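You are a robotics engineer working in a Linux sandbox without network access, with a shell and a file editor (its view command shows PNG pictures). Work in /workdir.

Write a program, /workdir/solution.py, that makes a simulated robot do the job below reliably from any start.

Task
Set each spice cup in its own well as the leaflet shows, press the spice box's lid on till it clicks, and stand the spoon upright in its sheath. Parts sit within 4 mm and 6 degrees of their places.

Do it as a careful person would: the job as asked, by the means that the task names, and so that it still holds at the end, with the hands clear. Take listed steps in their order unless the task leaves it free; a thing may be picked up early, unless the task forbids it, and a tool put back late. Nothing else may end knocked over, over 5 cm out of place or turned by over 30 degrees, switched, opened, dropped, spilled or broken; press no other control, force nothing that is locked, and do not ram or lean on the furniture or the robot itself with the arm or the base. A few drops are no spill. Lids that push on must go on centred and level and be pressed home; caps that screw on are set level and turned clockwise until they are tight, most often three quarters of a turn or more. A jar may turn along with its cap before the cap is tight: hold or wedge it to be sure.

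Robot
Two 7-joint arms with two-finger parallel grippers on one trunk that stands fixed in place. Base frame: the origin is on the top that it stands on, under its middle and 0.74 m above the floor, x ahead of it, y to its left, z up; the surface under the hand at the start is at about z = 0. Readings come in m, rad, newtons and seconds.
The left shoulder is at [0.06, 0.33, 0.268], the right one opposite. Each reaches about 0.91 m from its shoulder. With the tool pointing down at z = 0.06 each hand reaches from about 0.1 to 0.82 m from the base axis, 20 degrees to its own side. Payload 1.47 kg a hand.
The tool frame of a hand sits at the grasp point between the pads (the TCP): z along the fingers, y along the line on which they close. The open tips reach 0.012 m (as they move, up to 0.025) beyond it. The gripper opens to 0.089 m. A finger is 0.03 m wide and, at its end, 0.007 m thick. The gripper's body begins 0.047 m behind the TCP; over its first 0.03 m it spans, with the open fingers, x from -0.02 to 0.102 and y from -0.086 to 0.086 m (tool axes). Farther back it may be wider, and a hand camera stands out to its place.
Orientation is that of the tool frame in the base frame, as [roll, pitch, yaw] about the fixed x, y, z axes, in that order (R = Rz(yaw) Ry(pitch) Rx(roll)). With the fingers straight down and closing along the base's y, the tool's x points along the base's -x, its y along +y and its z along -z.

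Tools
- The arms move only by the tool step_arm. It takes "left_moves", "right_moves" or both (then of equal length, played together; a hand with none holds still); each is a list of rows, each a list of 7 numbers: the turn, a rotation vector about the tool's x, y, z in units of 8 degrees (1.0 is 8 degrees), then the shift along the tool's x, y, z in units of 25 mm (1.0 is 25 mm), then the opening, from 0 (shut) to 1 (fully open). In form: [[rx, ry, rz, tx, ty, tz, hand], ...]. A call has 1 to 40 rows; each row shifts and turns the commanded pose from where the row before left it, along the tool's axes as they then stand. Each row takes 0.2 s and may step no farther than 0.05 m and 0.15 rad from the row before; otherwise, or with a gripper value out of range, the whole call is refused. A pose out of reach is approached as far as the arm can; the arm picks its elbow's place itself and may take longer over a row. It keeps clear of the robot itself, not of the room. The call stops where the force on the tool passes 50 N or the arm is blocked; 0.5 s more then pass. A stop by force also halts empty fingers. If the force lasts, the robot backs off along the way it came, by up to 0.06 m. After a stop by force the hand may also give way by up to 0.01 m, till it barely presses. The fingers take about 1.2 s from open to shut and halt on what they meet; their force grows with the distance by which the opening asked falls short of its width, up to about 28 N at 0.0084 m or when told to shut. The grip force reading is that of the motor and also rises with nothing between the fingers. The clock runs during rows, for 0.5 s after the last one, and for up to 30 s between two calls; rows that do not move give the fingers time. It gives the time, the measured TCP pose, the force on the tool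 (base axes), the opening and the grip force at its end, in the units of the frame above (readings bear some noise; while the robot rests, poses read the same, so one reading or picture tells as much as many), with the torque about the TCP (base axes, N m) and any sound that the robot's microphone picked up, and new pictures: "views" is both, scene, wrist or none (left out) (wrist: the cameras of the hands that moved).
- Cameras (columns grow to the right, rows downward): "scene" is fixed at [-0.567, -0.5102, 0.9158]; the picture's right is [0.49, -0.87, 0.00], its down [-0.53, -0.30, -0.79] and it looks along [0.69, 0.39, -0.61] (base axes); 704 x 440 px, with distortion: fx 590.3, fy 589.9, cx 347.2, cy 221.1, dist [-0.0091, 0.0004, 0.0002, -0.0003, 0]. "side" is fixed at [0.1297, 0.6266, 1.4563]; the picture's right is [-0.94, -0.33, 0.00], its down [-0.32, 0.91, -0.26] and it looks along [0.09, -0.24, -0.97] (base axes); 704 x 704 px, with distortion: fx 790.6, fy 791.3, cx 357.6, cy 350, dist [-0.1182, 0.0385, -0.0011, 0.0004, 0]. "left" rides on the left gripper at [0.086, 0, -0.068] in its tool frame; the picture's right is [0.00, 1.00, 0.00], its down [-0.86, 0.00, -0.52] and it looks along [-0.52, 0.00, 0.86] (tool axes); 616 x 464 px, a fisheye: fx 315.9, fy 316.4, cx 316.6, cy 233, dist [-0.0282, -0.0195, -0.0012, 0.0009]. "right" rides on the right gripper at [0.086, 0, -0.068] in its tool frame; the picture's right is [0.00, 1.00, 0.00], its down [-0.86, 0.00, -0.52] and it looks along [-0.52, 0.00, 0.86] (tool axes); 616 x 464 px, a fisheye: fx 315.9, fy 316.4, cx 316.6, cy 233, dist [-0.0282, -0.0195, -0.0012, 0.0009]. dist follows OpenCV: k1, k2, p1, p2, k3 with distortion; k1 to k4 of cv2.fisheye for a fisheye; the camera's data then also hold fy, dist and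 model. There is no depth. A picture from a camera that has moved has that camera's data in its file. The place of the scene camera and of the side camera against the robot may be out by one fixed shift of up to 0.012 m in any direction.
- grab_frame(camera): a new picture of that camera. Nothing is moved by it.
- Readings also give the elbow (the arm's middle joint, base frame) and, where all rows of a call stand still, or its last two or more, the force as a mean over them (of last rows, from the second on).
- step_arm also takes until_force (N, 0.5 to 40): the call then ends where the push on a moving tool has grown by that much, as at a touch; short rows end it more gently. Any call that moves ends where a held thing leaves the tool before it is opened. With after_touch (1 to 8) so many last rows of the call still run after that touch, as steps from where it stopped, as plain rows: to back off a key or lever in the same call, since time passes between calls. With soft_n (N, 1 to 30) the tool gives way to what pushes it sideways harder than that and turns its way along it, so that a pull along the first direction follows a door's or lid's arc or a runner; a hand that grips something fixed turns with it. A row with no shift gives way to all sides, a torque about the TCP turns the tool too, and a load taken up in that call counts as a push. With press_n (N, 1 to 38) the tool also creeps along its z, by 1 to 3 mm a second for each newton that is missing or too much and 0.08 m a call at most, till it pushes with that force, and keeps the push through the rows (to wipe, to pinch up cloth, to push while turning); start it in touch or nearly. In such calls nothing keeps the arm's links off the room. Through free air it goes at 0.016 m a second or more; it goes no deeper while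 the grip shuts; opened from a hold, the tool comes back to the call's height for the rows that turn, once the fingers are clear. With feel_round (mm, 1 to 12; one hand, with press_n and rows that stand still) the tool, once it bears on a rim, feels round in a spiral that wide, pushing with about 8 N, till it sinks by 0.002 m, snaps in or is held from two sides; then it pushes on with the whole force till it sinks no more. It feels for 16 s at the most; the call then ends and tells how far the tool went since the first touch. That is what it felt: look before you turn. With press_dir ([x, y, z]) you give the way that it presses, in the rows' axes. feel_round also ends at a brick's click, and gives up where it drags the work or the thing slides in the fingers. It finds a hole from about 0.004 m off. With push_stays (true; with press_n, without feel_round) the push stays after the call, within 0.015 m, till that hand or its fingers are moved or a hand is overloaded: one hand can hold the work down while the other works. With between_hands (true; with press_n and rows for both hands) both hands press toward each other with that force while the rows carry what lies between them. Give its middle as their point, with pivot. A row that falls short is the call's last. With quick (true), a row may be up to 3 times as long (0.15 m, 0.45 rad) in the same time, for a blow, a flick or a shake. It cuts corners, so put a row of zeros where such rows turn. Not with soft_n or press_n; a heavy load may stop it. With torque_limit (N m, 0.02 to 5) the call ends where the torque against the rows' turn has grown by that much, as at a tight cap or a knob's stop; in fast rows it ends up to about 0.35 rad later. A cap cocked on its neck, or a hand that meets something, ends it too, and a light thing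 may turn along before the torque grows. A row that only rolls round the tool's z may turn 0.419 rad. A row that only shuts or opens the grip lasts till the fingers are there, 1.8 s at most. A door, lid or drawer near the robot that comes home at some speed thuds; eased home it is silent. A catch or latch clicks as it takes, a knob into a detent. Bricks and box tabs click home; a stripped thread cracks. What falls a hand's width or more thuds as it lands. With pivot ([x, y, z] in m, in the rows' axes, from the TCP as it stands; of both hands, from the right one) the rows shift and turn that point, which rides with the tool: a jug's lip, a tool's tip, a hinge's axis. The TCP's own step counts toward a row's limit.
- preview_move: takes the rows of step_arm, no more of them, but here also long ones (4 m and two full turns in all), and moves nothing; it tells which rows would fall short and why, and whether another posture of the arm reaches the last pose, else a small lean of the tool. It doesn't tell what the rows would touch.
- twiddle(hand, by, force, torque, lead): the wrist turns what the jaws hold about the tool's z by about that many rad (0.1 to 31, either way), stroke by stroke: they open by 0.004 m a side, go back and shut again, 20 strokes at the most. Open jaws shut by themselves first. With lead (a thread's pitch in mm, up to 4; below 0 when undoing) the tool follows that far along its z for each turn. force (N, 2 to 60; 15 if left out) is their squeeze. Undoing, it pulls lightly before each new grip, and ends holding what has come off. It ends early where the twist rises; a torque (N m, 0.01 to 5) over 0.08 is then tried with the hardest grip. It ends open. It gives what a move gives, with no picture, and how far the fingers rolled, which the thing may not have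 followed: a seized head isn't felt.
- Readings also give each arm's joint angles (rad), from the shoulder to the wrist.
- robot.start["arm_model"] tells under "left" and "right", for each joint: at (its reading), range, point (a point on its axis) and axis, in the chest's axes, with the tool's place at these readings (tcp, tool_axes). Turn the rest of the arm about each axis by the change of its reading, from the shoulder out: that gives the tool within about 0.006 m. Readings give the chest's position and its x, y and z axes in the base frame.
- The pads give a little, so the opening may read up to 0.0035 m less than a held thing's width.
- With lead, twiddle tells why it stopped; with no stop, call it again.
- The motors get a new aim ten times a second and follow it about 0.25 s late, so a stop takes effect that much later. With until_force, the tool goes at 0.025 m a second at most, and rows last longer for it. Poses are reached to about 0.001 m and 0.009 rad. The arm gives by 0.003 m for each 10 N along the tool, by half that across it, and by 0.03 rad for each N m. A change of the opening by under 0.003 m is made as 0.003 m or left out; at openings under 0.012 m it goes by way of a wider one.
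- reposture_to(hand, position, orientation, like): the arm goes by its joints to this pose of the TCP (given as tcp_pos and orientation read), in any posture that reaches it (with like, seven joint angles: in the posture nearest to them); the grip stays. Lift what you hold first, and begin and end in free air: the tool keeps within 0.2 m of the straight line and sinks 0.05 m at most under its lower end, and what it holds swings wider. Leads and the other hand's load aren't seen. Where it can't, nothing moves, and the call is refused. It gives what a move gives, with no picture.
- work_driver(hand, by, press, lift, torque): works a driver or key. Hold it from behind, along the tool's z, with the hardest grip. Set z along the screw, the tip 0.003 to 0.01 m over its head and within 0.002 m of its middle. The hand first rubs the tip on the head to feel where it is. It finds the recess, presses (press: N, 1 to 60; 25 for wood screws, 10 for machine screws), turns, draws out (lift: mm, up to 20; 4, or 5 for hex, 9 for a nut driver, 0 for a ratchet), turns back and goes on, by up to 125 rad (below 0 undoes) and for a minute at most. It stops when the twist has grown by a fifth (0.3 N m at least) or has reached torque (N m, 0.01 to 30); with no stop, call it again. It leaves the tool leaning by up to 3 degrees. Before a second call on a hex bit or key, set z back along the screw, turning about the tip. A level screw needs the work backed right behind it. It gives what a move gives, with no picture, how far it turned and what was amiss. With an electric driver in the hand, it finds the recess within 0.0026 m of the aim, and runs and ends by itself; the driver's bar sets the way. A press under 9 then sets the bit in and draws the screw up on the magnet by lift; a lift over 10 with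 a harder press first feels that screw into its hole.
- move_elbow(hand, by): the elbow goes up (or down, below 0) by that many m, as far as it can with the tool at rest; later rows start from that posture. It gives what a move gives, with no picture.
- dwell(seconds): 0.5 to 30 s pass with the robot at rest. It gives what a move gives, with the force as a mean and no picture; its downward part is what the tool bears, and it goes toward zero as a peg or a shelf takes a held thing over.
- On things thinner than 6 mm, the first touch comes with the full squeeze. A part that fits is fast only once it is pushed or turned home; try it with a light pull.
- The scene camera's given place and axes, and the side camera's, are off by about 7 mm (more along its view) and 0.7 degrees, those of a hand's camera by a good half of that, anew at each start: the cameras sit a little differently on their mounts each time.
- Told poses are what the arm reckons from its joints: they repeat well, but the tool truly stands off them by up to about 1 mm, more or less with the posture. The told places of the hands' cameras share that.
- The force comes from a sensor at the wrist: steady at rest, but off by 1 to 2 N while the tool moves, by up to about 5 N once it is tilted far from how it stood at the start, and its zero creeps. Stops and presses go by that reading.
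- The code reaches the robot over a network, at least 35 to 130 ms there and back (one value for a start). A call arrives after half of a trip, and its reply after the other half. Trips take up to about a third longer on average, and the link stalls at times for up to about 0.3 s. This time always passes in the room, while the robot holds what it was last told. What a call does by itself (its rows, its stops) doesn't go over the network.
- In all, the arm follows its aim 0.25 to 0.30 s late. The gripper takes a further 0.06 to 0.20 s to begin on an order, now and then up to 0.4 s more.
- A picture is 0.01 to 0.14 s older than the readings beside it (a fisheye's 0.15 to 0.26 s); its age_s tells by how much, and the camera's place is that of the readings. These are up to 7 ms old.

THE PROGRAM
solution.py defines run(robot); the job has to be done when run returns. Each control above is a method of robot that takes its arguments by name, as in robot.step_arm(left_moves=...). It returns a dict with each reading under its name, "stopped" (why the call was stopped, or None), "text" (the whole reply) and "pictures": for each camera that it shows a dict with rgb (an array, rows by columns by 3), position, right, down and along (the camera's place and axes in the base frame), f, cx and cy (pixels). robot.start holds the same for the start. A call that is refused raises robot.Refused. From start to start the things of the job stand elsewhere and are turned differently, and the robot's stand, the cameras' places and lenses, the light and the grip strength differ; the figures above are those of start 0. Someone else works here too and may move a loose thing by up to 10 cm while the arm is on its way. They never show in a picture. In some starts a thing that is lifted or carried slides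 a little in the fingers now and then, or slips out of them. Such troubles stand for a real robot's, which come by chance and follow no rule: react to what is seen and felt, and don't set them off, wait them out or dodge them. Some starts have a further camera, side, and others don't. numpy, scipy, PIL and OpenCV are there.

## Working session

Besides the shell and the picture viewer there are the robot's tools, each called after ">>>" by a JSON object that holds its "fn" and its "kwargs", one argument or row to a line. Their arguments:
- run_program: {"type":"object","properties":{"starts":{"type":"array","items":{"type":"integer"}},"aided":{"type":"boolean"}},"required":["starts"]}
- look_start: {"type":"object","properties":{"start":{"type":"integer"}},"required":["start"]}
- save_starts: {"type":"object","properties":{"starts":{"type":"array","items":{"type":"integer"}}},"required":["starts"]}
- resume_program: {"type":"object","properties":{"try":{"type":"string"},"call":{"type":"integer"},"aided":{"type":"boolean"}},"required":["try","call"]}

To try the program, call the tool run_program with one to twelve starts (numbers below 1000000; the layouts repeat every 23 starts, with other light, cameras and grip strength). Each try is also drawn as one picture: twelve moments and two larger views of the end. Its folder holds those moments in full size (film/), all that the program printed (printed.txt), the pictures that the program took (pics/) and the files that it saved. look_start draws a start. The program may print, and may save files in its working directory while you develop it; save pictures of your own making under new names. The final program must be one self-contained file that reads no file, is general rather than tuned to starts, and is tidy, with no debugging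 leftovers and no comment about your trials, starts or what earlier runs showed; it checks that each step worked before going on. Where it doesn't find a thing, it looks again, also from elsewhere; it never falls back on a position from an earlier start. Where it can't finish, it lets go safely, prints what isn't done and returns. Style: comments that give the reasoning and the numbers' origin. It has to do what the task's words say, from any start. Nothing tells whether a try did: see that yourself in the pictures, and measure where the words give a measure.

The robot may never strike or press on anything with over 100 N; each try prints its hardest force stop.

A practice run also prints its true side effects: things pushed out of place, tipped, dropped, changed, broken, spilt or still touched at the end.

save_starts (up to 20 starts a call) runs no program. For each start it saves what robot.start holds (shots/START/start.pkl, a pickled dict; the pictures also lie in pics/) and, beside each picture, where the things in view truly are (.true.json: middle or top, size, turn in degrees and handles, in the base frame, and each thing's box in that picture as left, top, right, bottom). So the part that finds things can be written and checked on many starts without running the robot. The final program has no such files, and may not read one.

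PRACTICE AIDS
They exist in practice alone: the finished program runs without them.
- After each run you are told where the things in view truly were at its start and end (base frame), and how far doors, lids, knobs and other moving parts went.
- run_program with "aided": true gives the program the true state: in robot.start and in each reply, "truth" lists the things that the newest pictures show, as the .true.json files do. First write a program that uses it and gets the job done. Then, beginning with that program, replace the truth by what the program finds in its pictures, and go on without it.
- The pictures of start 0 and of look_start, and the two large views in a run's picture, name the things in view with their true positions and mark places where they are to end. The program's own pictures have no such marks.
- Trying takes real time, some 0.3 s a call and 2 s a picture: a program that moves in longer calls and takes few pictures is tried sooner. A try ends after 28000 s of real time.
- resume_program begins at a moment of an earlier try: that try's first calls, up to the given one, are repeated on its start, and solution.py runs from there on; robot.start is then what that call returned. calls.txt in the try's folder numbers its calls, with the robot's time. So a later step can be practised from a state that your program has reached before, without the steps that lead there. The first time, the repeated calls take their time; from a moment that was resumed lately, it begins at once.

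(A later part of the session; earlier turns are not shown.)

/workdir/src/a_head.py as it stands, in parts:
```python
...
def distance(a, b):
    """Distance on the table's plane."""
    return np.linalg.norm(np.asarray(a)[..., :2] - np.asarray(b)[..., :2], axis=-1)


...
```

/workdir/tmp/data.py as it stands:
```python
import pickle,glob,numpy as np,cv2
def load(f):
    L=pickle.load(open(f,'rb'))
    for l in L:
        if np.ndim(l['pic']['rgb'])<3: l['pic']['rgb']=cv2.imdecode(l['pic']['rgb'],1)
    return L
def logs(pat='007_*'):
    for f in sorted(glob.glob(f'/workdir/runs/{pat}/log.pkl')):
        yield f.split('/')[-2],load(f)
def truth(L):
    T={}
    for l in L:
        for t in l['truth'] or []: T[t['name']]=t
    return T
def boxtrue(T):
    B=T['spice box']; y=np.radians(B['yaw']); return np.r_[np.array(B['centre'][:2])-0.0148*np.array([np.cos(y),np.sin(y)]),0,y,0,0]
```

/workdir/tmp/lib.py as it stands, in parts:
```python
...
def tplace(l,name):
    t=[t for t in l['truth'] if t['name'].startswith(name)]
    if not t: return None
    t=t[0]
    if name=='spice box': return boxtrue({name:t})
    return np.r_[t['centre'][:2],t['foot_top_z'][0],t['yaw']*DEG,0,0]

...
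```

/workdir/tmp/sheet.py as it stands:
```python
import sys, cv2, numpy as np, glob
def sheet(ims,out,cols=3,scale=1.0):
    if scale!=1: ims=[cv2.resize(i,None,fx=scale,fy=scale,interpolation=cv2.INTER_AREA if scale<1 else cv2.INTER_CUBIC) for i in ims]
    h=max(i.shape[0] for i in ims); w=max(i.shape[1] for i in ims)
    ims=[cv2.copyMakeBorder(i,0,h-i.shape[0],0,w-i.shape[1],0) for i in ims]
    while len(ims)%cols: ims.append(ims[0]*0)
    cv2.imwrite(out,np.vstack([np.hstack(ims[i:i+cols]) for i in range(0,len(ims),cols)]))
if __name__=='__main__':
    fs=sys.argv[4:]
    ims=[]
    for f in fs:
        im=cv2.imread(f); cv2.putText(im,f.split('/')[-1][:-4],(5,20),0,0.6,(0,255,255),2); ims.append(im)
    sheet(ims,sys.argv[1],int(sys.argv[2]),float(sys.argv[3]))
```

```bash
cd /workdir && cat src/d_arm.py src/e_table.py
```

```text
# ------------------------------------------------------------------------------------ the arms

# yaw is the direction of the hand's camera side; lean tilts the hand's body toward that side.
Pose = namedtuple("Pose", "x y z yaw lean", defaults=[0.0])

TRAVEL_Z = 0.17  # puts the fingertips 4 cm over the spoon, the tallest of the parts
REST = (30 * DEG, 0.28, 0.34)  # heading, reach and height: clear of wall, leaflet and other arm
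# The arm as its arm_model gives it: upper arm, forearm and hand, each as (along, across).
UPPER_ARM, FOREARM, HAND = (0.293, 0.0525), (0.3425, 0.0775), (0.247, 0.076)


def tool_axes(yaw, lean):
    return Rotation.from_euler("yxz", [-lean, np.pi, yaw]).as_matrix()


def backed(pose, by):
    """The pose drawn back along the fingers."""
    return Pose(*(pose[:3] - by * tool_axes(pose.yaw, pose.lean)[:, 2]), pose.yaw, pose.lean)


class Arm:
    def __init__(self, robot, name):
        self.robot, self.name, self.reply = robot, name, robot.start
        model = robot.start["arm_model"][name]
        self.shoulder = np.add(model["point"][0], robot.start["chest position"])
        self.handed = -np.sign(model["axis"][0][2])  # the sense in which joints 1 and 7 count
        told = robot.start["pictures"][name]
        camera = np.array([told["right"], told["down"], told["along"]]).T
        self.mount = np.r_[(told["position"] - self.read("tcp_pos")) @ self.axes,
                           Rotation.from_matrix(self.axes.T @ camera).as_rotvec()]
        self.opening = FULL_OPENING
        self.hold = None

    def read(self, reading):
        return np.array(self.reply[f"{self.name}_{reading}"])

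    @property
    def axes(self):
        return Rotation.from_euler("xyz", self.read("orientation")).as_matrix()

    @property
    def pose(self):
        axes = self.axes
        return Pose(*self.read("tcp_pos"), np.arctan2(axes[0, 1], -axes[1, 1]),
                    np.arcsin(-axes[2, 0]))

    def heading(self, place):
        return np.arctan2(place[1] - self.shoulder[1], place[0] - self.shoulder[0])

    def polar(self, pose):
        """A pose as heading and reach from the shoulder, height, twist off the heading and lean."""
        heading = self.heading(pose)
        return np.array([heading, distance(pose, self.shoulder), pose.z,
                         wrap(pose.yaw - heading), pose.lean])

    def at(self, heading, reach, z, twist=0.0, lean=0.0):
        return Pose(*(self.shoulder[:2] + reach * unit(heading)), z, heading + twist, lean)

    def path(self, goal, step=0.03):
        """Poses up to the goal, on an arc round the arm's own base and without winding the wrist."""
        start = self.polar(self.pose)
        wound = self.handed * self.read("joint angles")[6]
        start[3] = wound + wrap(start[3] - wound)
        way = self.polar(goal) - start
        length = np.linalg.norm([way[0] * (start[1] + max(way[1], 0)), way[1], way[2]])
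        count = int(np.ceil(max(1, length / step, np.hypot(way[0] + way[3], way[4]) / 0.12)))
        return [self.at(*(start + way * part)) for part in np.arange(1, count + 1) / count]

    def rows(self, poses):
        rows, tcp, axes = [], self.read("tcp_pos"), self.axes
        for pose in poses:
            aim = tool_axes(pose.yaw, pose.lean)
            turn = Rotation.from_matrix(axes.T @ aim).as_rotvec() / (8 * DEG)
            rows.append([*turn, *((pose[:3] - tcp) @ axes / 0.025), self.opening / FULL_OPENING])
            tcp, axes = np.array(pose[:3]), aim
        return np.array(rows).tolist()

    def reaches(self, poses):
        preview = self.robot.preview_move(**{f"{self.name}_moves": self.rows(poses)})
        return "fall short" not in preview["text"]

    def step(self, rows, **options):
        self.reply = self.robot.step_arm(**{f"{self.name}_moves": rows}, **options)

    def go(self, goal, step=0.03):
        poses = self.path(goal, step)
        for first in range(0, len(poses), 40):
            self.step(self.rows(poses[first:first + 40]))
            if self.reply["stopped"]:
                raise Setback(f"the {self.name} arm was stopped: {self.reply['stopped']}")
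        if np.linalg.norm(np.subtract(self.pose[:3], goal[:3])) > 0.006:
            raise Setback(f"the {self.name} arm fell short")

    def feel(self, goal, force=4.0):
        """Creep toward the goal till something is touched; returns how far it still is."""
        self.step(self.rows(self.path(goal, 0.003)[:40]), until_force=force)
        return np.linalg.norm(np.subtract(self.pose[:3], goal[:3]))

    def grip(self, opening):
        self.opening = opening
        self.step([[0.0] * 6 + [opening / FULL_OPENING]])
        return float(self.read("grip_width"))

    def look(self):
        """A picture after a still row, since the picture is older than the pose given with it."""
        self.step([[0.0] * 6 + [self.opening / FULL_OPENING]], views="wrist")
        return View(self.reply["pictures"][self.name], self.mount, self.read("tcp_pos"), self.axes,
                    float(self.read("grip_width")))

    def square_up(self):
        """With the hand upright, bring the elbow back into the vertical plane through it."""
        if max(abs(self.read("joint angles")[[2, 4]])) < 0.2:
            return
        heading, reach, z, twist, _ = self.polar(self.pose)
        out, up = reach - HAND[1], z + HAND[0] - self.shoulder[2]
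        upper, fore, span = np.hypot(*UPPER_ARM), np.hypot(*FOREARM), np.hypot(out, up)
        at_shoulder, at_elbow = np.arccos(np.clip(
            [(upper ** 2 + span ** 2 - fore ** 2) / (2 * upper * span),
             (upper ** 2 + fore ** 2 - span ** 2) / (2 * upper * fore)], -1, 1))
        crank, fore_crank = np.arctan2(*UPPER_ARM[::-1]), np.arctan2(*FOREARM[::-1])
        pitch = np.pi / 2 - np.arctan2(up, out) - at_shoulder - crank
        bend = np.pi - at_elbow + crank + fore_crank
        joints = [-self.handed * heading, pitch, 0, bend, 0, np.pi - pitch - bend,
                  self.handed * twist]
        self.reply = self.robot.reposture_to(
            hand=self.name, position=self.read("tcp_pos").tolist(),
            orientation=self.read("orientation").tolist(), like=np.array(joints).tolist())

    def rise(self, z=TRAVEL_Z):
        """Draw the hand back along its fingers, then out from the base and upright at height z."""
        if self.pose.z < z - 0.01:
            self.go(backed(self.pose, min(0.09, z - self.pose.z)), 0.02)
        heading, reach, height, twist, lean = self.polar(self.pose)
        if height < z - 0.01 or abs(lean) > 3 * DEG:
            self.go(self.at(heading, max(reach, 0.24), max(height, z), twist))

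    def park(self):
        self.rise()
        self.go(self.at(*REST), 0.04)
        self.square_up()


# A part that is carried: its shape and how to fit it, its radius, how far above its foot the
# fingertips take it, the opening that they come with and the width that they then read.
Part = namedtuple("Part", "shape fit radius height grip opening width")
# 18 mm of a cup's wall are a firm hold and leave the fingertips 6 mm over the wells' plate.
CUP = Part(CUP_EDGES, fit_edges, CUP_R, CUP_H, CUP_H - 0.018, 0.07, 0.0505)
LID = Part(LID_EDGES, fit_edges, LID_R, KNOB_TOP, LID_H + 0.0035, 0.05, 0.0276)
# This puts the pads on the top of the handle, which is thicker than the bowl above it.
SPOON = Part(SPOON_BODIES, fit_wood, BOWL_HALF_W, SPOON_L, 0.056, 0.04, 0.0096)


class Hold:
    """How a part sits in the hand.

    x is where its gripped point is in the tool's axes, its turn against the hand's yaw, its roll
    about the tool's x and the hand's lean at which it is upright.
    """

    def __init__(self, name, part, lean=0.0, turn=0.0):
        self.name, self.part = name, part
        self.x = np.array([0, 0, tip_reach(part.width), turn, 0, lean])

    def frame(self, tcp, axes, x=None):
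        x = self.x if x is None else x
        own = axes @ tool_axes(0, x[5]).T @ Rotation.from_euler("zx", x[3:5]).as_matrix()
        return put(x[:3], tcp, axes) - self.part.grip * own[:, 2], own

    def pose(self, foot, yaw):
        """The hand's pose that has the part upright with its foot at that point."""
        offset, _ = self.frame(np.zeros(3), tool_axes(yaw, self.x[5]))
        return Pose(*(foot[:3] - offset), yaw, self.x[5])

    def body(self, view):
        part = self.part
        return put(cylinder(part.radius + 0.002, 0, part.height), *self.frame(view.tcp, view.axes))

    def measure(self, view):
        """Flat pads leave a part free to slide along them and to swing about their line only."""
        def place(x):
            return self.frame(view.tcp, view.axes, x)

        slack = [0.004, 0.001, 0.004, 0, 0.01, 0.08]
        fit = self.part.fit([view.unmasked()], self.part.shape, self.x, slack, place)
        print("hold", self.name, (self.x * 1e3).round(1), (fit.x * 1e3).round(1), round(fit.quality, 2))
        if fit.quality < 0.5:
            raise Setback(f"the {self.name} is not seen in the hand")
        if self.part is not CUP:
            self.x = fit.x

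    def close_on(self, foot, tcp, axes):
        """The part stands upright at foot as the fingers shut, which centres it between them."""
        self.x[:3] = (foot[:3] + [0, 0, self.part.grip] - tcp) @ axes * [1, 0, 1]
        self.x[5] = np.arcsin(-axes[2, 0])

# ----------------------------------------------------------------------------------- the table

CELL = 0.005
GRID = np.stack(np.meshgrid(np.arange(-0.2, 1.05, CELL), np.arange(-0.6, 0.95, CELL),
                            indexing="ij"), -1)  # a little more than the hands reach


def hand_points(pose, width):
    """Points on the underside of the hand: fingertips, fingers, linkage, body and camera."""
    tip, across = tip_reach(width), np.array([-1, 1])
    along = [-FINGER_HALF, 0, FINGER_HALF]
    points = np.vstack([block(along, across * (width / 2 + FINGER_THICK), [tip]),
                        block(along, across * (width / 2 + 0.012), [tip - 0.021]),
                        block(along, across * (width / 2 + 0.035), [-0.03]),
                        block(np.linspace(-0.02, 0.102, 7), np.linspace(-0.086, 0.086, 9), [-0.047]),
                        block([-0.045, 0.115], [-0.04, 0, 0.04], [-0.08])])
    return put(points, np.array(pose[:3]), tool_axes(pose.yaw, pose.lean))


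class Table:
    """What is known of the table: the places of the parts and where it was seen to be bare."""

    def __init__(self):
        self.box = None
        self.loose = {}  # places of the cups and the lid on the table, and of the spoon's stand
        self.seated = []  # the cups in their wells
        self.closed = False
        self.bare = np.zeros(GRID.shape[:2], bool)
        self.room = None

    @property
    def filled(self):
        return [WELLS[name] for name in self.seated]

    def posts(self, without=None):
        """The parts as upright cylinders (x, y, radius, top)."""
        posts = [(*self.box[:2], BOX_R, RIM_TOP), (*sheath_centre(self.box), SHEATH_R, SHEATH_TOP)]
        posts += [(*well_centre(self.box, well), CUP_R, FLOOR + CUP_H) for well in self.filled]
        sizes = {"lid": [(LID_R, LID_H), (KNOB_R, KNOB_TOP)],
                 "spoon": [(1.42 * STAND_HALF, STAND_H), (BOWL_HALF_W, FLOOR + SPOON_L)]}
        if self.closed:
            posts += [(*self.box[:2], radius, LID_REST + top) for radius, top in sizes["lid"]]
        for name, place in self.loose.items():
            if name != without:
                posts += [(*place[:2], *size) for size in sizes.get(name, [(CUP_R, CUP_H)])]
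        return np.array(posts)

    def note(self, views, wanted=(*WELLS, "lid", "spoon")):
        """Take in what the pictures show; returns the names of the loose parts seen."""
        def slant(view, place):
            return distance(view.eye, place) / view.eye[2]

        sightings = sorted(((slant(view, place), place, tint) for view in views
                            for place, tint in spot_cups(view)
                            if distance(place, self.box) > BOX_R), key=lambda each: each[0])
        cups = []  # each cup's place comes from its steepest view, its colour from them all
        for _, place, _ in sightings:
            if all(distance(place, other) > CUP_R for other, _ in cups):
                tints = [tint for _, at, tint in sightings if distance(at, place) < CUP_R]
                cups.append((place, np.median(tints, 0)))
        seen = self._name_cups(cups)

        finders = {"lid": spot_lid, "spoon": lambda view: spot_stand(view, [at for at, _ in cups])}
        for name in set(finders) & set(wanted):
            fits = [(view, fit.x) for view in views if (fit := finders[name](view))
                    and distance(fit.x, self.box) > BOX_R]
            if fits:
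                seen[name] = min(fits, key=lambda each: slant(*each))[1]
        self.loose.update(seen)
        self._map_bare(views)
        return set(seen)

    def _name_cups(self, cups):
        """Match cups to spices, one each, by colour; a cup that has not moved tends to its name."""
        names = [name for name in WELLS if name not in self.seated]
        if not cups or not names:
            return {}
        gaps = np.array([[spice_gap(tint, name) for name in names] for _, tint in cups])
        moved = np.array([[name in self.loose and distance(place, self.loose[name]) > CUP_R
                           for name in names] for place, _ in cups])
        return {names[column]: cups[row][0]
                for row, column in zip(*linear_sum_assignment(gaps + 0.1 * moved))
                if gaps[row, column] < 0.4}

    def _map_bare(self, views):
        """Whatever is neither table nor a known part (leaflet, jar, robot) counts as tall."""
        for view in views:
            pixels = view.project(np.dstack([GRID, np.zeros(GRID.shape[:2])]))
            self.bare |= ((view.values(view.layers["table"], pixels) > 0.5)
                          & view.values(view.clear, pixels, 0)
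                          & (distance(GRID, view.eye) < 1.6 * view.eye[2]))
        for *centre, radius, _ in self.posts():
            self.bare |= distance(GRID, centre) < radius + 0.01
        # Specks and slivers under 35 mm across are shadows and glints.
        bare = cv2.morphologyEx(self.bare.astype(np.uint8), cv2.MORPH_CLOSE, np.ones((7, 7))) > 0
        self.room = CELL * (distance_transform_edt(bare) - distance_transform_edt(~bare))

    def room_at(self, points):
        """Distance to the nearest tall thing; below zero inside it."""
        cells = (points[..., :2] - GRID[0, 0]) / CELL
        return map_coordinates(self.room, [cells[..., 0], cells[..., 1]], order=1, mode="nearest")

    def crowding(self, points, without=None, margins=(0.015, 0.04)):
        """A cost for coming nearer to parts and to tall things than the margins.

        It is 1 at touching a part. Tall things count less, as most of them lean away.
        """
        posts = self.posts(without)
        gaps = np.maximum(distance(points[:, None], posts) - posts[:, 2],
                          points[:, None, 2] - posts[:, 3])
        near, tall = (max(0.0, 1 - gap.min() / margin) ** 2
                      for gap, margin in zip((gaps, self.room_at(points)), margins))
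        return near + 0.15 * tall

    def clear_height(self, path, radius, without=None):
        """The height for the foot of a part that is carried along these points.

        It is at least 12 mm over the cups in the box, in case something was moved into the way.
        """
        posts = self.posts(without)
        gaps = distance(np.array(path)[:, None], posts) - posts[:, 2] - radius
        return max([FLOOR + CUP_H, *posts[gaps.min(0) < 0.03, 3]]) + 0.012

    def free_spot(self, arm, radius, near):
        """The nearest place where the arm's upright hand can set down a part of that radius."""
        spots = GRID[::2, ::2].reshape(-1, 2)
        posts = self.posts()
        gap = (distance(spots[:, None], posts) - posts[:, 2]).min(1) - radius
        reach = distance(spots, arm.shoulder)
        lack = sum(np.maximum(0, want) for want in
                   (0.05 - gap, radius + 0.07 - self.room_at(spots), 0.25 - reach, reach - 0.6))
        return spots[np.argmin(20 * lack + distance(spots, near))]

    def finger_room(self, centre, yaw):
        """The least gap from the opened fingers, round a cup in the box, to the rim or a cup."""
        across = np.array([-1, 1]) * (CUP_RELEASE / 2 + FINGER_THICK)
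        points = put(block(np.linspace(-FINGER_HALF, FINGER_HALF, 7), across, [0]),
                     np.array([*centre, 0]), tool_axes(yaw, 0))
        return min([RIM_R - 0.0015 - distance(points, self.box).max(),
                    *(distance(points, well_centre(self.box, well)).min() - CUP_R
                      for well in self.filled)])
```

```bash
cd /workdir && cat src/f_job.py; cat tmp/dev.py tmp/lib.py tmp/show.py tmp/inhand.py
```

```text
# ------------------------------------------------------------------------------------- the job

# Poses (heading in degrees, reach, lean in degrees) from which each camera, 0.33 m up, sees its
# side of the table. They keep the right hand off the wall and both off the robot's mast.
SURVEY = {"right": [(50, 0.42, -16), (80, 0.33, -8)],
          "left": [(30, 0.28, 0), (30, 0.48, -16), (-5, 0.5, -16), (-40, 0.4, -16), (-65, 0.28, 0)]}
SECOND_SURVEY = {"right": [(35, 0.26, 0), (60, 0.26, 8), (95, 0.26, 0)],
                 "left": [(85, 0.28, 0), (50, 0.42, -8), (10, 0.6, -16), (-15, 0.3, 0),
                          (-50, 0.36, 8)]}
CUP_RELEASE = 0.0555  # frees the cup by 1.7 mm a side; the next cup is only 12 mm from it
UPRIGHT_ENOUGH = 4 * DEG  # of the 6 degrees allowed; the rest is for the error of the measure
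TRIES = 5


class Job:
    def __init__(self, robot):
        self.arms = [Arm(robot, "right"), Arm(robot, "left")]
        self.arm = self.arms[-1]  # the one at work; the other is parked
        self.table = Table()

    def use(self, arm):
        if arm is not self.arm:
            self.arm.park()
            self.arm = arm
        return arm

    def arm_for(self, place):
        return self.use(min(self.arms, key=lambda arm: distance(arm.shoulder, place)))

    # Looking.

    def sweep(self, survey):
        views = []
        for arm in self.arms:
            self.use(arm).park()
            arm.grip(FULL_OPENING)
            for heading, reach, lean in survey[arm.name]:
                arm.go(arm.at(heading * DEG, reach, 0.33, 0, lean * DEG), 0.04)
                views.append(arm.look())
        return views

    def look_down(self, place, z, twist=0.0, hand=None):
        """A picture from over a place; the camera's tilt puts it a little behind the TCP."""
        arm = self.arm
        yaw = arm.heading(place) + twist
        goal = Pose(*(place[:2] + 0.015 * unit(yaw)), z, yaw)
        heading, reach, *rest = arm.polar(goal)
        arm.go(arm.at(heading, max(reach, 0.24), *rest), 0.04)
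        return arm.look()

    def prepare(self):
        """Find the box, calibrate each hand's camera on it, and find the other parts."""
        for arm in self.arms:
            arm.rise(REST[2])
            arm.park()
        views = []
        for survey in (SURVEY, SECOND_SURVEY):
            views += self.sweep(survey)
            if fit := best_fit(filter(None, map(spot_box, views)), 0):
                break
        else:
            raise Setback("the box is not found")
        self.table.box = fit.x
        for arm in reversed(self.arms):
            self.use(arm)
            views += self.calibrate(arm)
        self.table.note(views)

    def calibrate(self, arm):
        """Views from two heights and three sides tell the mount's errors from the box's place."""
        for _ in range(TRIES):
            box = self.table.box[:2]
            views = [self.look_down(box - back * unit(arm.heading(box)), z, twist * DEG)
                     for back, z, twist in ((0, 0.3, 0), (0, 0.16, 0), (0.07, 0.17, 80),
                                            (0.07, 0.17, -80))]
            latest = next(filter(None, map(spot_box, reversed(views))), None)
            self.table.box = latest.x if latest else self.table.box
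            fit = fit_box(views, self.table.box, calibrate=True)
            # The box may have been moved between the views; then they do not all agree.
            if fit.quality > 0.72:
                self.table.box, arm.mount[:] = fit.x[:6], fit.x[6:]
                return views
        raise Setback(f"the {arm.name} camera cannot be calibrated on the box")

    def confirm_box(self, view, hidden=()):
        """Measure the box afresh; False if it is no longer where it was."""
        table = self.table
        fit = fit_box([view], table.box, table.filled, hidden)
        if fit.quality < 0.55 or distance(fit.x, table.box) > 0.004:
            return False
        table.box = fit.x
        return True

    def find_box(self):
        """Look for the box from higher up, where the view takes in the 10 cm it may have gone."""
        arm, table = self.arm, self.table
        arm.rise(0.22)
        for twist in (0, 70, -70, 140):
            view = self.look_down(table.box, 0.25, twist * DEG)
            hidden = [arm.hold.body(view)] if arm.hold and arm.hold.part is CUP else []
            if fit := spot_box(view, table.filled, hidden):
                table.box = fit_box([view], fit.x, table.filled, hidden).x
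                return
        raise Setback("the box is not found")

    def search(self, name):
        """Look for a loose part round its last known place, then all over the table."""
        last = self.table.loose.pop(name, None)
        if last is not None:
            self.arm_for(last).rise()
            for twist in (0, 60, -60):
                if name in self.table.note([self.look_down(last, 0.28, twist * DEG)], [name]):
                    return
        for survey in (SECOND_SURVEY, SURVEY):
            if name in self.table.note(self.sweep(survey), [name]):
                return
        raise Setback(f"the {name} is not found")

    # Taking and setting down.

    def plan_grasp(self, name, part, foot, yaws=None):
        """Go near the part and choose the hand's yaw and lean: with room, and within reach."""
        arm = self.arm_for(foot)
        heading, reach = arm.heading(foot), distance(foot, arm.shoulder)
        options = []
        for yaw in heading + np.arange(-165, 166, 15) * DEG if yaws is None else yaws:
            for lean in np.arange(0, 36, 5) * DEG if part is CUP else [0.0]:
                hold = Hold(name, part, lean, wrap(foot[3] - yaw) if part is SPOON else 0.0)
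                pose = hold.pose(foot, yaw)
                # With the wrist nearer than this to the base, the elbow swings far out behind.
                wrist = distance(backed(pose, HAND[0]), arm.shoulder) - HAND[1] * np.cos(lean)
                if wrist > 0.14 and (lean == 0 or np.cos(yaw - heading) > 0.3):
                    cost = (self.table.crowding(hand_points(pose, part.opening), name)
                            + 0.05 * wrap(yaw - heading) ** 2 + 0.3 * (lean > 0) + 0.5 * lean)
                    options.append((cost, hold, pose))
        arm.rise()
        arm.go(arm.at(heading, max(reach, 0.26), TRAVEL_Z), 0.04)
        arm.square_up()
        for _, hold, pose in sorted(options, key=lambda option: option[0])[:25]:
            if arm.reaches([*arm.path(backed(pose, 0.11), 0.1), pose]):
                return hold, pose
        raise Setback(f"the {name} is out of reach")

    def close_in(self, name, part):
        """Hover over a cup or the lid till it is seen where the hand is aimed."""
        for _ in range(TRIES):
            if name not in self.table.loose:
                self.search(name)
            aim = self.table.loose[name]
            hold, pose = self.plan_grasp(name, part, aim)
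            self.arm.opening = part.opening
            self.arm.go(backed(pose, 0.11))
            if name not in self.table.note([self.arm.look()], [name]):
                self.search(name)
            elif distance(self.table.loose[name], aim) < 0.012:
                return hold, pose.yaw
        raise Setback(f"the {name} does not stay in its place")

    def take(self, hold, foot, yaw):
        """From a hover: look once more from just over the part, go down round it and lift it."""
        arm, part, name = self.arm, hold.part, hold.name
        arm.go(backed(hold.pose(foot, yaw), part.height - part.grip + 0.015), 0.015)
        fit = part.fit([arm.look()], part.shape, foot, [0.003, 0.003, 0, 0, 0, 0])
        if fit.quality < 0.55 or distance(fit.x, foot) > 0.005:
            raise Setback(f"the {name} is not where it was")
        if arm.feel(hold.pose(fit.x, yaw)) > 0.004:
            raise Setback(f"a finger met something at the {name}")
        if abs(arm.grip(0.0) - part.width) > 0.004:
            arm.grip(part.opening)
            raise Setback(f"the fingers missed the {name}")
        hold.close_on(fit.x, arm.read("tcp_pos"), arm.axes)
        arm.hold = hold
        self.table.loose.pop(name, None)
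        arm.go(arm.pose._replace(z=arm.pose.z + 0.015), 0.008)
        hold.measure(arm.look())

    def carry(self, spot, yaw):
        """Lift the held part just clear of what lies on the way and bring it over the spot."""
        arm, hold = self.arm, self.arm.hold
        foot, _ = hold.frame(arm.read("tcp_pos"), arm.axes)
        way = [foot[:2], *(pose[:2] for pose in arm.path(hold.pose(upright(spot), yaw)))]
        height = self.table.clear_height(way, max(hold.part.radius, 0.04))
        if foot[2] < height:
            arm.go(arm.pose._replace(z=arm.pose.z + height - foot[2]), 0.015)
        arm.go(hold.pose(upright(spot, height), yaw), 0.02)

    def lower(self, spot, height, yaw):
        """Set the held part's foot down at that height; returns how much too high it came to rest."""
        arm, hold = self.arm, self.arm.hold
        arm.feel(hold.pose(upright(spot, height - 0.004), yaw), 3.0)
        return hold.frame(arm.read("tcp_pos"), arm.axes)[0][2] - height

    def let_go(self, opening):
        arm = self.arm
        part, arm.hold = arm.hold.part, None
        arm.grip(opening)
        arm.go(backed(arm.pose, part.height - part.grip + 0.012), 0.006)

    def set_aside(self):
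        """Stand the held cup or lid on a free part of the table."""
        arm, hold = self.arm, self.arm.hold
        spot = self.table.free_spot(arm, hold.part.radius, arm.pose)
        yaw = arm.heading(spot) + arm.polar(arm.pose)[3]
        self.carry(spot, yaw)
        hold.measure(arm.look())
        arm.go(hold.pose(upright(spot, 0.015), yaw), 0.01)
        self.lower(spot, 0.0, yaw)
        self.table.loose[hold.name] = upright(spot)
        self.let_go(hold.part.opening)

    # The leaflet's steps.

    def yaw_at_well(self, well):
        """The yaw that leaves the fingers room in the box and the hand's body room outside it."""
        arm, table = self.arm, self.table
        centre = well_centre(table.box, well)
        heading = arm.heading(centre)

        def cost(yaw):
            points = hand_points(arm.hold.pose(upright(centre, FLOOR), yaw), CUP_RELEASE)
            return (max(0.0, 1 - table.finger_room(centre, yaw) / 0.004)
                    + table.crowding(points[points[:, 2] > 0.06]) + 0.05 * (yaw - heading) ** 2)

        return min(heading + np.arange(-120, 121, 4) * DEG, key=cost)

    def seat_cup(self, name):
        table, well = self.table, WELLS[name]
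        for _ in range(3):
            hold, yaw = self.close_in(name, CUP)
            self.take(hold, table.loose[name], yaw)
            if abs(hold.x[5]) < UPRIGHT_ENOUGH:
                break
            self.set_aside()  # a leaning hand has no room in the box, so the cup is taken anew
        else:
            raise Setback(f"the {name} cannot be taken upright")
        arm = self.arm
        for _ in range(TRIES):
            yaw = self.yaw_at_well(well)
            self.carry(well_centre(table.box, well), yaw)
            if self.aim(lambda: well_centre(table.box, well), WELL_TOP + 0.008, yaw):
                break
            self.find_box()
        else:
            raise Setback("the box does not stay in its place")
        if self.lower(well_centre(table.box, well), FLOOR, yaw) > 0.004:
            arm.go(arm.pose._replace(z=arm.pose.z + 0.03), 0.01)
            raise Setback(f"the {name} did not go down into its well")
        table.seated.append(name)
        self.let_go(CUP_RELEASE)
        arm.go(arm.pose._replace(z=0.14), 0.02)
        self.check_cups(arm.look(), [name])

    def aim(self, target, height, yaw):
        """Come down to that height over target(), measuring the held part and the box in the same
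        pictures, which cancels what error is left in the camera. False if the box has moved."""
        arm, hold = self.arm, self.arm.hold
        for _ in range(2):
            view = arm.look()
            hold.measure(view)
            if not self.confirm_box(view, [hold.body(view)] if hold.part is CUP else []):
                return False
            arm.go(hold.pose(upright(target(), height), yaw), 0.008)
        return True

    def check_cups(self, view, names):
        for name in names:
            place = upright(well_centre(self.table.box, WELLS[name]), FLOOR)
            fit = fit_edges([view], CUP_EDGES, place, [0.002, 0.002, 0.004, 0, 0.05, 0.05])
            print("cup", name, ((fit.x - place) * 1e3).round(1), round(fit.quality, 2),
                  round(spice_gap(spice_tint(view, fit.x), name), 2))

    def put_lid_on(self):
        table = self.table
        hold, yaw = self.close_in("lid", LID)
        self.take(hold, table.loose["lid"], yaw)
        arm = self.arm
        for _ in range(TRIES):
            yaw = min(arm.heading(table.box) + np.arange(-90, 91, 15) * DEG, key=lambda yaw: (
                table.crowding(hand_points(hold.pose(upright(table.box, LID_REST + 0.02), yaw), 0.03))
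                + 0.05 * (yaw - arm.heading(table.box)) ** 2))
            self.carry(table.box, yaw)
            if self.aim(lambda: table.box, LID_REST + 0.018, yaw):
                break
            self.find_box()
        else:
            raise Setback("the box does not stay in its place")
        high = self.lower(table.box, LID_REST, yaw)
        print("lid high", high)
        table.closed = True
        self.let_go(LID.opening)

    def press_lid(self):
        arm, table = self.arm, self.table
        arm.go(arm.pose._replace(z=0.15), 0.02)
        view = arm.look()
        fit = fit_edges([view], LID_EDGES, upright(table.box, LID_REST), [0.003] * 3 + [0, 0.03, 0.03])
        print("lid", ((fit.x - upright(table.box, LID_REST)) * 1e3).round(1), fit.quality)
        arm.grip(0.0)
        top = Pose(*fit.x[:2], LID_REST + KNOB_TOP + tip_reach(0), arm.pose.yaw)
        arm.go(top._replace(z=top.z + 0.008), 0.015)
        for force in (20, 30, 40):
            arm.feel(top._replace(z=top.z - 0.02), force)
            heard = arm.reply.get("heard")
            print("press", force, heard, arm.read("force"), arm.pose.z - top.z, arm.reply["stopped"])
            arm.go(top._replace(z=top.z + 0.008), 0.008)
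            if heard:
                break
        else:
            raise Setback("the lid did not click")

    def stand_spoon(self):
        table = self.table
        if "spoon" not in table.loose:
            self.search("spoon")
        arm = self.arm_for(table.loose["spoon"])
        arm.rise()
        arm.opening = SPOON.opening
        views = [self.look_down(table.loose["spoon"], TRAVEL_Z, twist * DEG) for twist in (45, -45)]
        if "spoon" not in table.note(views[-1:], ["spoon"]):
            raise Setback("the spoon is not where it was")
        fit = fit_stand(views, table.loose["spoon"])
        if fit.quality < 0.85:
            raise Setback("the spoon is not where it was")
        foot = upright(fit.x, FLOOR, fit.x[3])
        hold, pose = self.plan_grasp("spoon", SPOON, foot, [foot[3], foot[3] + np.pi])
        arm.go(backed(pose, 0.085))
        self.take(hold, foot, pose.yaw)
        arm.go(arm.pose._replace(z=arm.pose.z + 0.03), 0.01)
        yaw = table.box[3] - hold.x[3]
        self.carry(sheath_centre(table.box), yaw)
        for _ in range(2):
            view = arm.look()
            hold.measure(view)
            fit = fit_edges([view], [*LID_EDGES, SHEATH_EDGE._replace(points=SHEATH_EDGE.points - [0, 0, LID_REST - 0.0015])],
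                            upright(table.box, LID_REST - 0.0015, table.box[3]), SLIDES_AND_TURNS)
            print("spoon", (hold.x * 1e3).round(1), ((fit.x - table.box) * 1e3).round(1), fit.quality)
            arm.go(hold.pose(upright(sheath_centre(fit.x), SHEATH_TOP + 0.012), yaw), 0.008)
        print("spoon high", self.lower(sheath_centre(fit.x), FLOOR, yaw))
        self.let_go(0.03)
        arm.rise()
        arm.look()

    def persist(self, step, *arguments):
        for tries_left in reversed(range(TRIES)):
            try:
                return step(*arguments)
            except Setback as setback:
                print(f"Setback: {setback}.")
                arm = self.arm
                if arm.hold and abs(arm.read("grip_width") - arm.hold.part.width) > 0.004:
                    self.table.loose[arm.hold.name] = upright(arm.pose)
                    arm.hold = None
                    arm.grip(FULL_OPENING)
                if arm.hold:
                    self.set_aside()
                arm.rise()
                if not tries_left:
                    raise


def run(robot):
    job = Job(robot)
    job.persist(job.prepare)
    for name in WELLS:
        job.persist(job.seat_cup, name)
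    job.persist(job.put_lid_on)
    job.persist(job.press_lid)
    job.persist(job.stand_spoon)
    job.arm.park()

# ---- development harness (not part of the final program)
import pickle as _pickle, builtins as _b, traceback as _tb, sys as _sys, time as _time
_run = run
def run(robot):
    global print
    out = open('out.txt', 'w'); log = []; calls = [0]; notes = []; last = {}
    def P(*a):
        _b.print(f'[{calls[0]}]', *a, file=out, flush=True)
        if str(a[0]).startswith(('Setback', 'Not', 'MOVED')): notes.append(f'[{calls[0]}] ' + ' '.join(map(str, a))[:90])
    print = P
    def stack():
        f = _sys._getframe(2); names = []
        while f and f.f_code.co_name != 'run':
            if f.f_code.co_name not in ('persist', 'step', '<listcomp>', '<lambda>'): names.append(f.f_code.co_name)
            f = f.f_back
        return '/'.join(names[::-1])
    class Spy:
        start = robot.start; Refused = robot.Refused
        def __getattr__(self, name):
            def call(**k):
                r = getattr(robot, name)(**k); calls[0] += 1; tag = stack()
                if name != 'preview_move':
                    h = k.get('hand') or ('left' if 'left_moves' in k else 'right')
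                    _b.print(f"[{calls[0]}]    {tag} {h[0]} t={r['time']} p={r[h+'_tcp_pos']} w={r[h+'_grip_width']} F={r[h+'_force']} J={np.round(r[h+'_joint angles'],1).tolist()}",
                             r['stopped'] or '', r.get('heard') or '', file=out, flush=True)
                elif 'short' in r['text']: _b.print(f'[{calls[0]}]    preview', r['text'][:150], file=out)
                for cam, pic in r['pictures'].items():
                    log.append(dict(tag=tag, call=calls[0], cam=cam, pic=pic, state={a: v for a, v in r.items() if a not in ('pictures', 'truth')}, truth=r.get('truth')))
                return r
            return call
    for name in ('fit_edges', 'fit_wood'): pass
    t0 = _time.process_time()
    try: _run(Spy())
    except BaseException: P('Not done: crash'); _tb.print_exc(file=out); notes.append(_tb.format_exc()[-200:])
    for l in log: l['pic'] = dict(l['pic'], rgb=cv2.imencode('.png', np.asarray(l['pic']['rgb']))[1])
    _pickle.dump(log, open('log.pkl', 'wb'))
    _b.print(f'cpu {_time.process_time()-t0:.0f}', '; '.join(notes[:6]))
import sys,pickle,glob,numpy as np,cv2
from data import *
from sheet import sheet
np.set_printoptions(precision=4,suppress=True,linewidth=200)
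for f in sorted(glob.glob('/workdir/src/[a-z]_*.py')): exec(compile(open(f).read(),f,'exec'))
def mkview(l,mount):
    h=l['cam']; s=l['state']
    return View(l['pic'],mount,np.array(s[h+'_tcp_pos']),Rotation.from_euler('xyz',s[h+'_orientation']).as_matrix(),s[h+'_grip_width'])
def draw(v,edges,placed=None,scale=2,im=None,col=(0,0,255)):
    if im is None: im=cv2.resize(np.ascontiguousarray(v.picture['rgb'][:,:,::-1]),None,fx=scale,fy=scale,interpolation=cv2.INTER_CUBIC)
    for e in edges:
        p=e.points if hasattr(e,'points') else e
        for u in v.project(put(p,*placed) if placed else p): cv2.circle(im,tuple(np.round((u+0.5)*scale-0.5).astype(int)),1,col,-1)
    return im
def runlog(pat):
    L=load(glob.glob(f'/workdir/runs/{pat}*/log.pkl')[0]); M={}
    for h in ('left','right'):
        C=[l for l in L if ('calibrate' in l['tag'] or l['tag']=='box') and l['cam']==h][-4:]; m=told(C[0])
        V=[mkview(l,m) for l in C]; b=next(filter(None,map(spot_box,V[::-1]))).x
        f=fit_box(V,b,calibrate=True); M[h]=f.x[6:]; M[h+'box']=f.x[:6]
    return {l.get('call',i):l for i,l in enumerate(L)},M
def tplace(l,name):
    t=[t for t in l['truth'] if t['name'].startswith(name)]
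    if not t: return None
    t=t[0]
    if name=='spice box': return boxtrue({name:t})
    return np.r_[t['centre'][:2],t['foot_top_z'][0],t['yaw']*DEG,0,0]

def told(l):
    h=l['cam']; s=l['state']; A=Rotation.from_euler('xyz',s[h+'_orientation']).as_matrix(); p=l['pic']
    return np.r_[(p['position']-s[h+'_tcp_pos'])@A, Rotation.from_matrix(A.T@np.array([p['right'],p['down'],p['along']]).T).as_rotvec()]
import sys,cv2
from data import *
from sheet import sheet
# show.py RUN cols scale call... (a-b for ranges)
L=load(glob.glob(f'/workdir/runs/{sys.argv[1]}*/log.pkl')[0]); want=[[int(x) for x in a.split('-')] for a in sys.argv[4:]]
ims=[]
for l in L:
    if any(w[0]<=l['call']<=w[-1] for w in want):
        im=l['pic']['rgb'][:,:,::-1].copy(); cv2.putText(im,f"{l['call']} {'/'.join(l['tag'].split('/')[-3:-1])}",(5,25),0,0.8,(0,255,255),2); ims.append(im)
sheet(ims,'/workdir/tmp/a.png',int(sys.argv[2]),float(sys.argv[3]))
import sys,re
from data import *
from scipy.spatial.transform import Rotation
np.set_printoptions(precision=1,suppress=True,linewidth=200)
for f in sorted(glob.glob(f'/workdir/runs/{sys.argv[1]}*/log.pkl')):
    L=pickle.load(open(f,'rb')); print(f.split('/')[-2]); s=''
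    for l in L:
        h=l['cam']; st=l['state']; tcp=np.array(st[h+'_tcp_pos']); A=Rotation.from_euler('xyz',st[h+'_orientation']).as_matrix()
        if st[h+'_gripper_force']<10 or not l['truth']: continue
        c=[t for t in l['truth'] if t['name'].endswith(('cup','lid','spoon'))]
        if not c: continue
        t=min(c,key=lambda t:np.linalg.norm(t['centre']-tcp))
        if l['tag'].split('/')[-2]=='take': print(s); s=t['name'][:9].ljust(9)
        s+=f" {l['call']}:{(t['centre']-tcp)@A*1e3} t{t['tilt']}/{np.degrees(np.arcsin(-A[2,0])):.0f}"
    print(s)
```

```bash
cd /workdir && ls runs | tail -12; for d in runs/011_*; do echo $d; grep -n -B6 "did not go down" $d/out.txt | cut -c1-260 | head -40; done
```

```text
007_start49
007_start50
007_start51
007_start52
007_start53
008_start0
009_start0
010_start0
010_start24
011_start0
011_start24
011_start25
runs/011_start0
runs/011_start24
268-[253]    seat_cup/aim/go l t=373.2 p=[0.4489, 0.1165, 0.0771] w=0.0509 F=[0.5, 0.1, -0.5] J=[0.2, 0.2, 0.3, 2.3, -0.1, 0.7, -0.3]  
269-[254]    seat_cup/aim/look l t=374.0 p=[0.449, 0.1162, 0.0775] w=0.0509 F=[0.5, 0.2, -0.4] J=[0.2, 0.2, 0.3, 2.3, -0.1, 0.7, -0.3]  
270-[254] hold cardamom [-0.8 -0.  23.5  0.   0.  -0. ] [ -4.   -0.1  25.5   0.    0.7 -28.8] 0.78
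271-[255]    seat_cup/aim/go l t=375.1 p=[0.4495, 0.117, 0.0771] w=0.0509 F=[0.6, 0.2, -0.2] J=[0.2, 0.2, 0.3, 2.3, -0.1, 0.7, -0.3]  
272-[256]    seat_cup/lower/feel l t=377.3 p=[0.4507, 0.1164, 0.06] w=0.0509 F=[0.6, 0.5, 0.5] J=[0.2, 0.2, 0.3, 2.3, -0.1, 0.6, -0.3] stopped in row 8 (left hand): the force on the tool changed by as much as was asked; the commanded pose now lies on the row's
273-[257]    seat_cup/go l t=378.5 p=[0.4498, 0.1166, 0.09] w=0.0509 F=[0.5, 0.0, -0.6] J=[0.2, 0.1, 0.3, 2.3, -0.1, 0.7, -0.3]  
274:[257] Setback: the cardamom did not go down into its well.
--
299-[280]    seat_cup/aim/go r t=415.9 p=[0.4492, 0.1169, 0.0767] w=0.0513 F=[-0.1, -0.1, -0.8] J=[0.7, 0.6, 0.2, 1.7, -0.1, 0.9, -1.4]  
300-[281]    seat_cup/aim/look r t=416.7 p=[0.4492, 0.117, 0.0772] w=0.0513 F=[-0.1, 0.0, -0.9] J=[0.7, 0.6, 0.2, 1.7, -0.1, 0.9, -1.4]  
301-[281] hold cardamom [ 0.4 -0.  23.5  0.   0.  -5. ] [ -3.1  -0.5  24.9   0.    0.6 -52.9] 0.8
302-[282]    seat_cup/aim/go r t=417.6 p=[0.4491, 0.1168, 0.077] w=0.0513 F=[-0.2, -0.6, -1.0] J=[0.7, 0.6, 0.2, 1.7, -0.1, 0.9, -1.4]  
303-[283]    seat_cup/lower/feel r t=419.8 p=[0.4494, 0.1172, 0.0604] w=0.0513 F=[0.8, 0.3, 0.6] J=[0.7, 0.6, 0.2, 1.7, -0.1, 0.8, -1.4] stopped in row 9 (right hand): the force on the tool changed by as much as was asked; the commanded pose now lies on the ro
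304-[284]    seat_cup/go r t=421.2 p=[0.4483, 0.1166, 0.0905] w=0.0513 F=[0.2, -0.1, -1.2] J=[0.7, 0.6, 0.2, 1.7, -0.1, 0.9, -1.4]  
305:[284] Setback: the cardamom did not go down into its well.
--
330-[307]    seat_cup/aim/go r t=457.6 p=[0.4488, 0.1176, 0.0761] w=0.0513 F=[0.1, -0.2, -0.8] J=[0.7, 0.6, 0.2, 1.7, -0.1, 0.9, -2.0]  
331-[308]    seat_cup/aim/look r t=458.4 p=[0.4487, 0.1176, 0.0761] w=0.0513 F=[0.0, 0.0, -1.0] J=[0.7, 0.6, 0.2, 1.7, -0.1, 0.9, -2.0]  
332-[308] hold cardamom [-0.4 -0.  22.4  0.   0.  -4. ] [ -2.6  -0.4  24.    0.    1.3 -10.3] 0.82
333-[309]    seat_cup/aim/go r t=459.3 p=[0.4479, 0.1171, 0.0771] w=0.0513 F=[0.3, -0.1, -0.9] J=[0.7, 0.6, 0.2, 1.7, -0.1, 0.9, -2.0]  
334-[310]    seat_cup/lower/feel r t=461.6 p=[0.4487, 0.1168, 0.0605] w=0.0513 F=[0.6, -0.9, 0.1] J=[0.7, 0.6, 0.2, 1.7, -0.1, 0.8, -2.0] stopped in row 8 (right hand): the force on the tool changed by as much as was asked; the commanded pose now lies on the r
335-[311]    seat_cup/go r t=462.8 p=[0.4485, 0.1173, 0.0904] w=0.0513 F=[0.3, -0.1, -1.6] J=[0.7, 0.6, 0.2, 1.7, -0.1, 0.9, -2.0]  
336:[311] Setback: the cardamom did not go down into its well.
--
361-[334]    seat_cup/aim/go r t=499.8 p=[0.4481, 0.1174, 0.0762] w=0.0513 F=[-0.2, -0.2, -1.1] J=[0.7, 0.6, 0.2, 1.7, -0.1, 0.9, -2.0]  
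362-[335]    seat_cup/aim/look r t=500.7 p=[0.4485, 0.1175, 0.0768] w=0.0513 F=[-0.1, -0.1, -1.1] J=[0.7, 0.6, 0.2, 1.7, -0.1, 0.9, -2.0]  
363-[335] hold cardamom [-0.1  0.  22.7  0.   0.  -4. ] [ -2.2  -0.3  24.2   0.  -10.4  -8.5] 0.82
364-[336]    seat_cup/aim/go r t=501.6 p=[0.449, 0.1164, 0.077] w=0.0513 F=[0.2, 0.2, -1.0] J=[0.7, 0.6, 0.2, 1.7, -0.1, 0.9, -2.0]  
365-[337]    seat_cup/lower/feel r t=503.8 p=[0.4498, 0.1172, 0.0606] w=0.0513 F=[-0.1, -0.9, 0.1] J=[0.7, 0.6, 0.2, 1.7, -0.1, 0.8, -2.0] stopped in row 8 (right hand): the force on the tool changed by as much as was asked; the commanded pose now lies on the 
366-[338]    seat_cup/go r t=505.0 p=[0.4491, 0.1165, 0.0906] w=0.0513 F=[-0.3, -0.2, -1.8] J=[0.7, 0.6, 0.2, 1.7, -0.1, 0.9, -2.0]  
367:[338] Setback: the cardamom did not go down into its well.
--
382-  File "solution.py", line 1151, in run
383-    job.persist(job.seat_cup, name)
384-    ~~~~~~~~~~~^^^^^^^^^^^^^^^^^^^^
385-  File "solution.py", line 1132, in persist
386-    return step(*arguments)
387-  File "solution.py", line 1033, in seat_cup
388:    raise Setback(f"the {name} did not go down into its well")
389:<run_path>.Setback: the cardamom did not go down into its well
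runs/011_start25
205-[190]    seat_cup/aim/go l t=324.0 p=[0.4082, 0.1178, 0.0777] w=0.0512 F=[0.0, -0.2, -0.3] J=[0.2, 0.1, 0.3, 2.5, -0.0, 0.6, 0.7]  
206-[191]    seat_cup/aim/look l t=324.9 p=[0.4083, 0.1177, 0.0781] w=0.0512 F=[-0.1, 0.0, -0.2] J=[0.2, 0.1, 0.3, 2.5, -0.0, 0.6, 0.7]  
207-[191] hold cardamom [-0.4 -0.  23.4  0.   0.  -2. ] [ -3.8   0.1  25.2   0.    9.9 -57.6] 0.78
208-[192]    seat_cup/aim/go l t=325.8 p=[0.4092, 0.1182, 0.0767] w=0.0512 F=[-0.1, -0.2, -0.5] J=[0.2, 0.1, 0.3, 2.5, -0.0, 0.6, 0.6]  
209-[193]    seat_cup/lower/feel l t=328.1 p=[0.41, 0.1181, 0.0599] w=0.0512 F=[-0.1, -0.3, -0.4] J=[0.2, 0.1, 0.3, 2.5, -0.1, 0.6, 0.7] stopped in row 8 (left hand): the force on the tool changed by as much as was asked; the commanded pose now lies on the row
210-[194]    seat_cup/go l t=329.6 p=[0.4096, 0.1176, 0.0904] w=0.0512 F=[-0.2, -0.1, -0.3] J=[0.2, 0.0, 0.3, 2.5, -0.0, 0.7, 0.6]  
211:[194] Setback: the cardamom did not go down into its well.
--
292-[267]    seat_cup/aim/go r t=452.6 p=[0.3302, 0.1974, 0.0757] w=0.0505 F=[-0.3, 0.0, -0.3] J=[0.9, 0.6, 0.3, 1.7, -0.2, 0.9, -0.3]  
293-[268]    seat_cup/aim/look r t=453.4 p=[0.3302, 0.1975, 0.0762] w=0.0505 F=[-0.2, 0.2, -0.3] J=[0.9, 0.6, 0.3, 1.7, -0.2, 0.9, -0.3]  
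294-[268] hold coriander [-0.6 -0.  22.8  0.   0.   2. ] [ -4.   -0.   25.1   0.    4.1 -21.4] 0.82
295-[269]    seat_cup/aim/go r t=454.4 p=[0.3299, 0.1962, 0.077] w=0.0505 F=[-0.4, 0.2, -0.2] J=[0.9, 0.6, 0.3, 1.7, -0.2, 0.9, -0.3]  
296-[270]    seat_cup/lower/feel r t=456.7 p=[0.3309, 0.1969, 0.06] w=0.0505 F=[-0.3, 0.0, -0.6] J=[0.9, 0.6, 0.3, 1.7, -0.2, 0.9, -0.3] stopped in row 9 (right hand): the force on the tool changed by as much as was asked; the commanded pose now lies on the ro
297-[271]    seat_cup/go r t=458.0 p=[0.3307, 0.1969, 0.0904] w=0.0505 F=[-0.1, 0.1, -0.6] J=[0.9, 0.6, 0.3, 1.7, -0.2, 0.9, -0.3]  
298:[271] Setback: the coriander did not go down into its well.
--
307-[279]    rise/go r t=470.6 p=[0.2099, 0.2512, 0.1575] w=0.0705 F=[-0.6, -0.1, 0.3] J=[1.0, 0.5, 0.4, 1.6, -0.2, 1.1, -0.3]  
308-[279] Not done: crash
309-Traceback (most recent call last):
310-  File "solution.py", line 1132, in persist
311-    return step(*arguments)
312-  File "solution.py", line 1033, in seat_cup
313:    raise Setback(f"the {name} did not go down into its well")
314:<run_path>.Setback: the coriander did not go down into its well
```

```bash
cd /workdir/tmp && cat > t20.py <<'E'
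from lib import *
for pat,calls in (('011_start24',[254,281,308,335]),('011_start25',[191,268])):
    L=load(glob.glob(f'/workdir/runs/{pat}/log.pkl')[0]); L={l['call']:l for l in L}
    allc=[c for c,l in L.items() if l['tag'].endswith('aim/look')][1::2]
    for c in allc:
        l=L[c]; h=l['cam']; s=l['state']; tcp=np.array(s[h+'_tcp_pos']); A=Rotation.from_euler('xyz',s[h+'_orientation']).as_matrix()
        box=tplace(l,'spice box')
        o=''
        for t in l['truth']:
            if t['name'].endswith('cup') and distance(t['centre'],tcp)<0.09:
                o+=f" {t['name'][:5]}{(((t['centre']-tcp)@A)[:2]*1e3).round(1)}"
        print(c,'FAIL' if c in calls else '    ','box',(((box[:3]-tcp)@A)[:2]*1e3).round(0),o)
E
python t20.py
```

```text
57      box [ 1. -0.]  salt [0.4 0.1]
98      box [-62. -15.]  salt [-62.1 -14.1] chill[ 0.3 -0.3]
121      box [ 64. -14.]  salt [ 63.  -13.3] turme[-0.4  0.7] chill[44.3 46.9]
213      box [-63.  12.]  salt [-63.9  12.3] musta[-0.2 -0.3]
254 FAIL box [-62.  19.]  salt [-61.8  20.3] chill[-13.8  61.2] carda[-1.3  0.2] musta[-48.7 -41.4]
281 FAIL box [ 61. -18.]  salt [ 61.4 -18.9] chill[ 14.8 -61.3] carda[-0.  -0.1] musta[46.4 42.5]
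308 FAIL box [59. 21.]  salt [60.3 20.2] chill[ 47.5 -41.5] carda[-1.5 -0.4] musta[12.1 61. ]
335 FAIL box [59. 21.]  salt [60.2 20.7] chill[ 47.4 -41. ] carda[-0.7 -0.3] musta[12.  61.5]
58      box [-0. -0.]  salt [-0.5  0.2]
100      box [-64. -11.]  salt [-64.1 -12.1] chill[-1.3  0.1]
144      box [ 63. -15.]  salt [ 64.  -15.1] turme[ 0.6 -0.3] chill[44.4 46.8]
168      box [-63.  14.]  salt [-62.1  14.2] musta[-0.6  0.5]
191 FAIL box [-61. -22.]  salt [-60.  -22.2] chill[-49.1  41.8] carda[-1.4 -0.4] musta[-11.6 -62.5]
219      box [-60. -21.]  salt [-59.7 -22. ] chill[-48.3  42. ] carda[-0.3 -0.7] musta[-11.4 -64.6]
244      box [ 61. -13.]  salt [ 61.5 -13.6] turme[41.  48.1] cumin[-1.  -0.2]
268 FAIL box [-62.  20.]  salt [-61.3  20.3] musta[-13.8  62.6] coria[-1.5 -0.2] cumin[-49.  -43.5]
```

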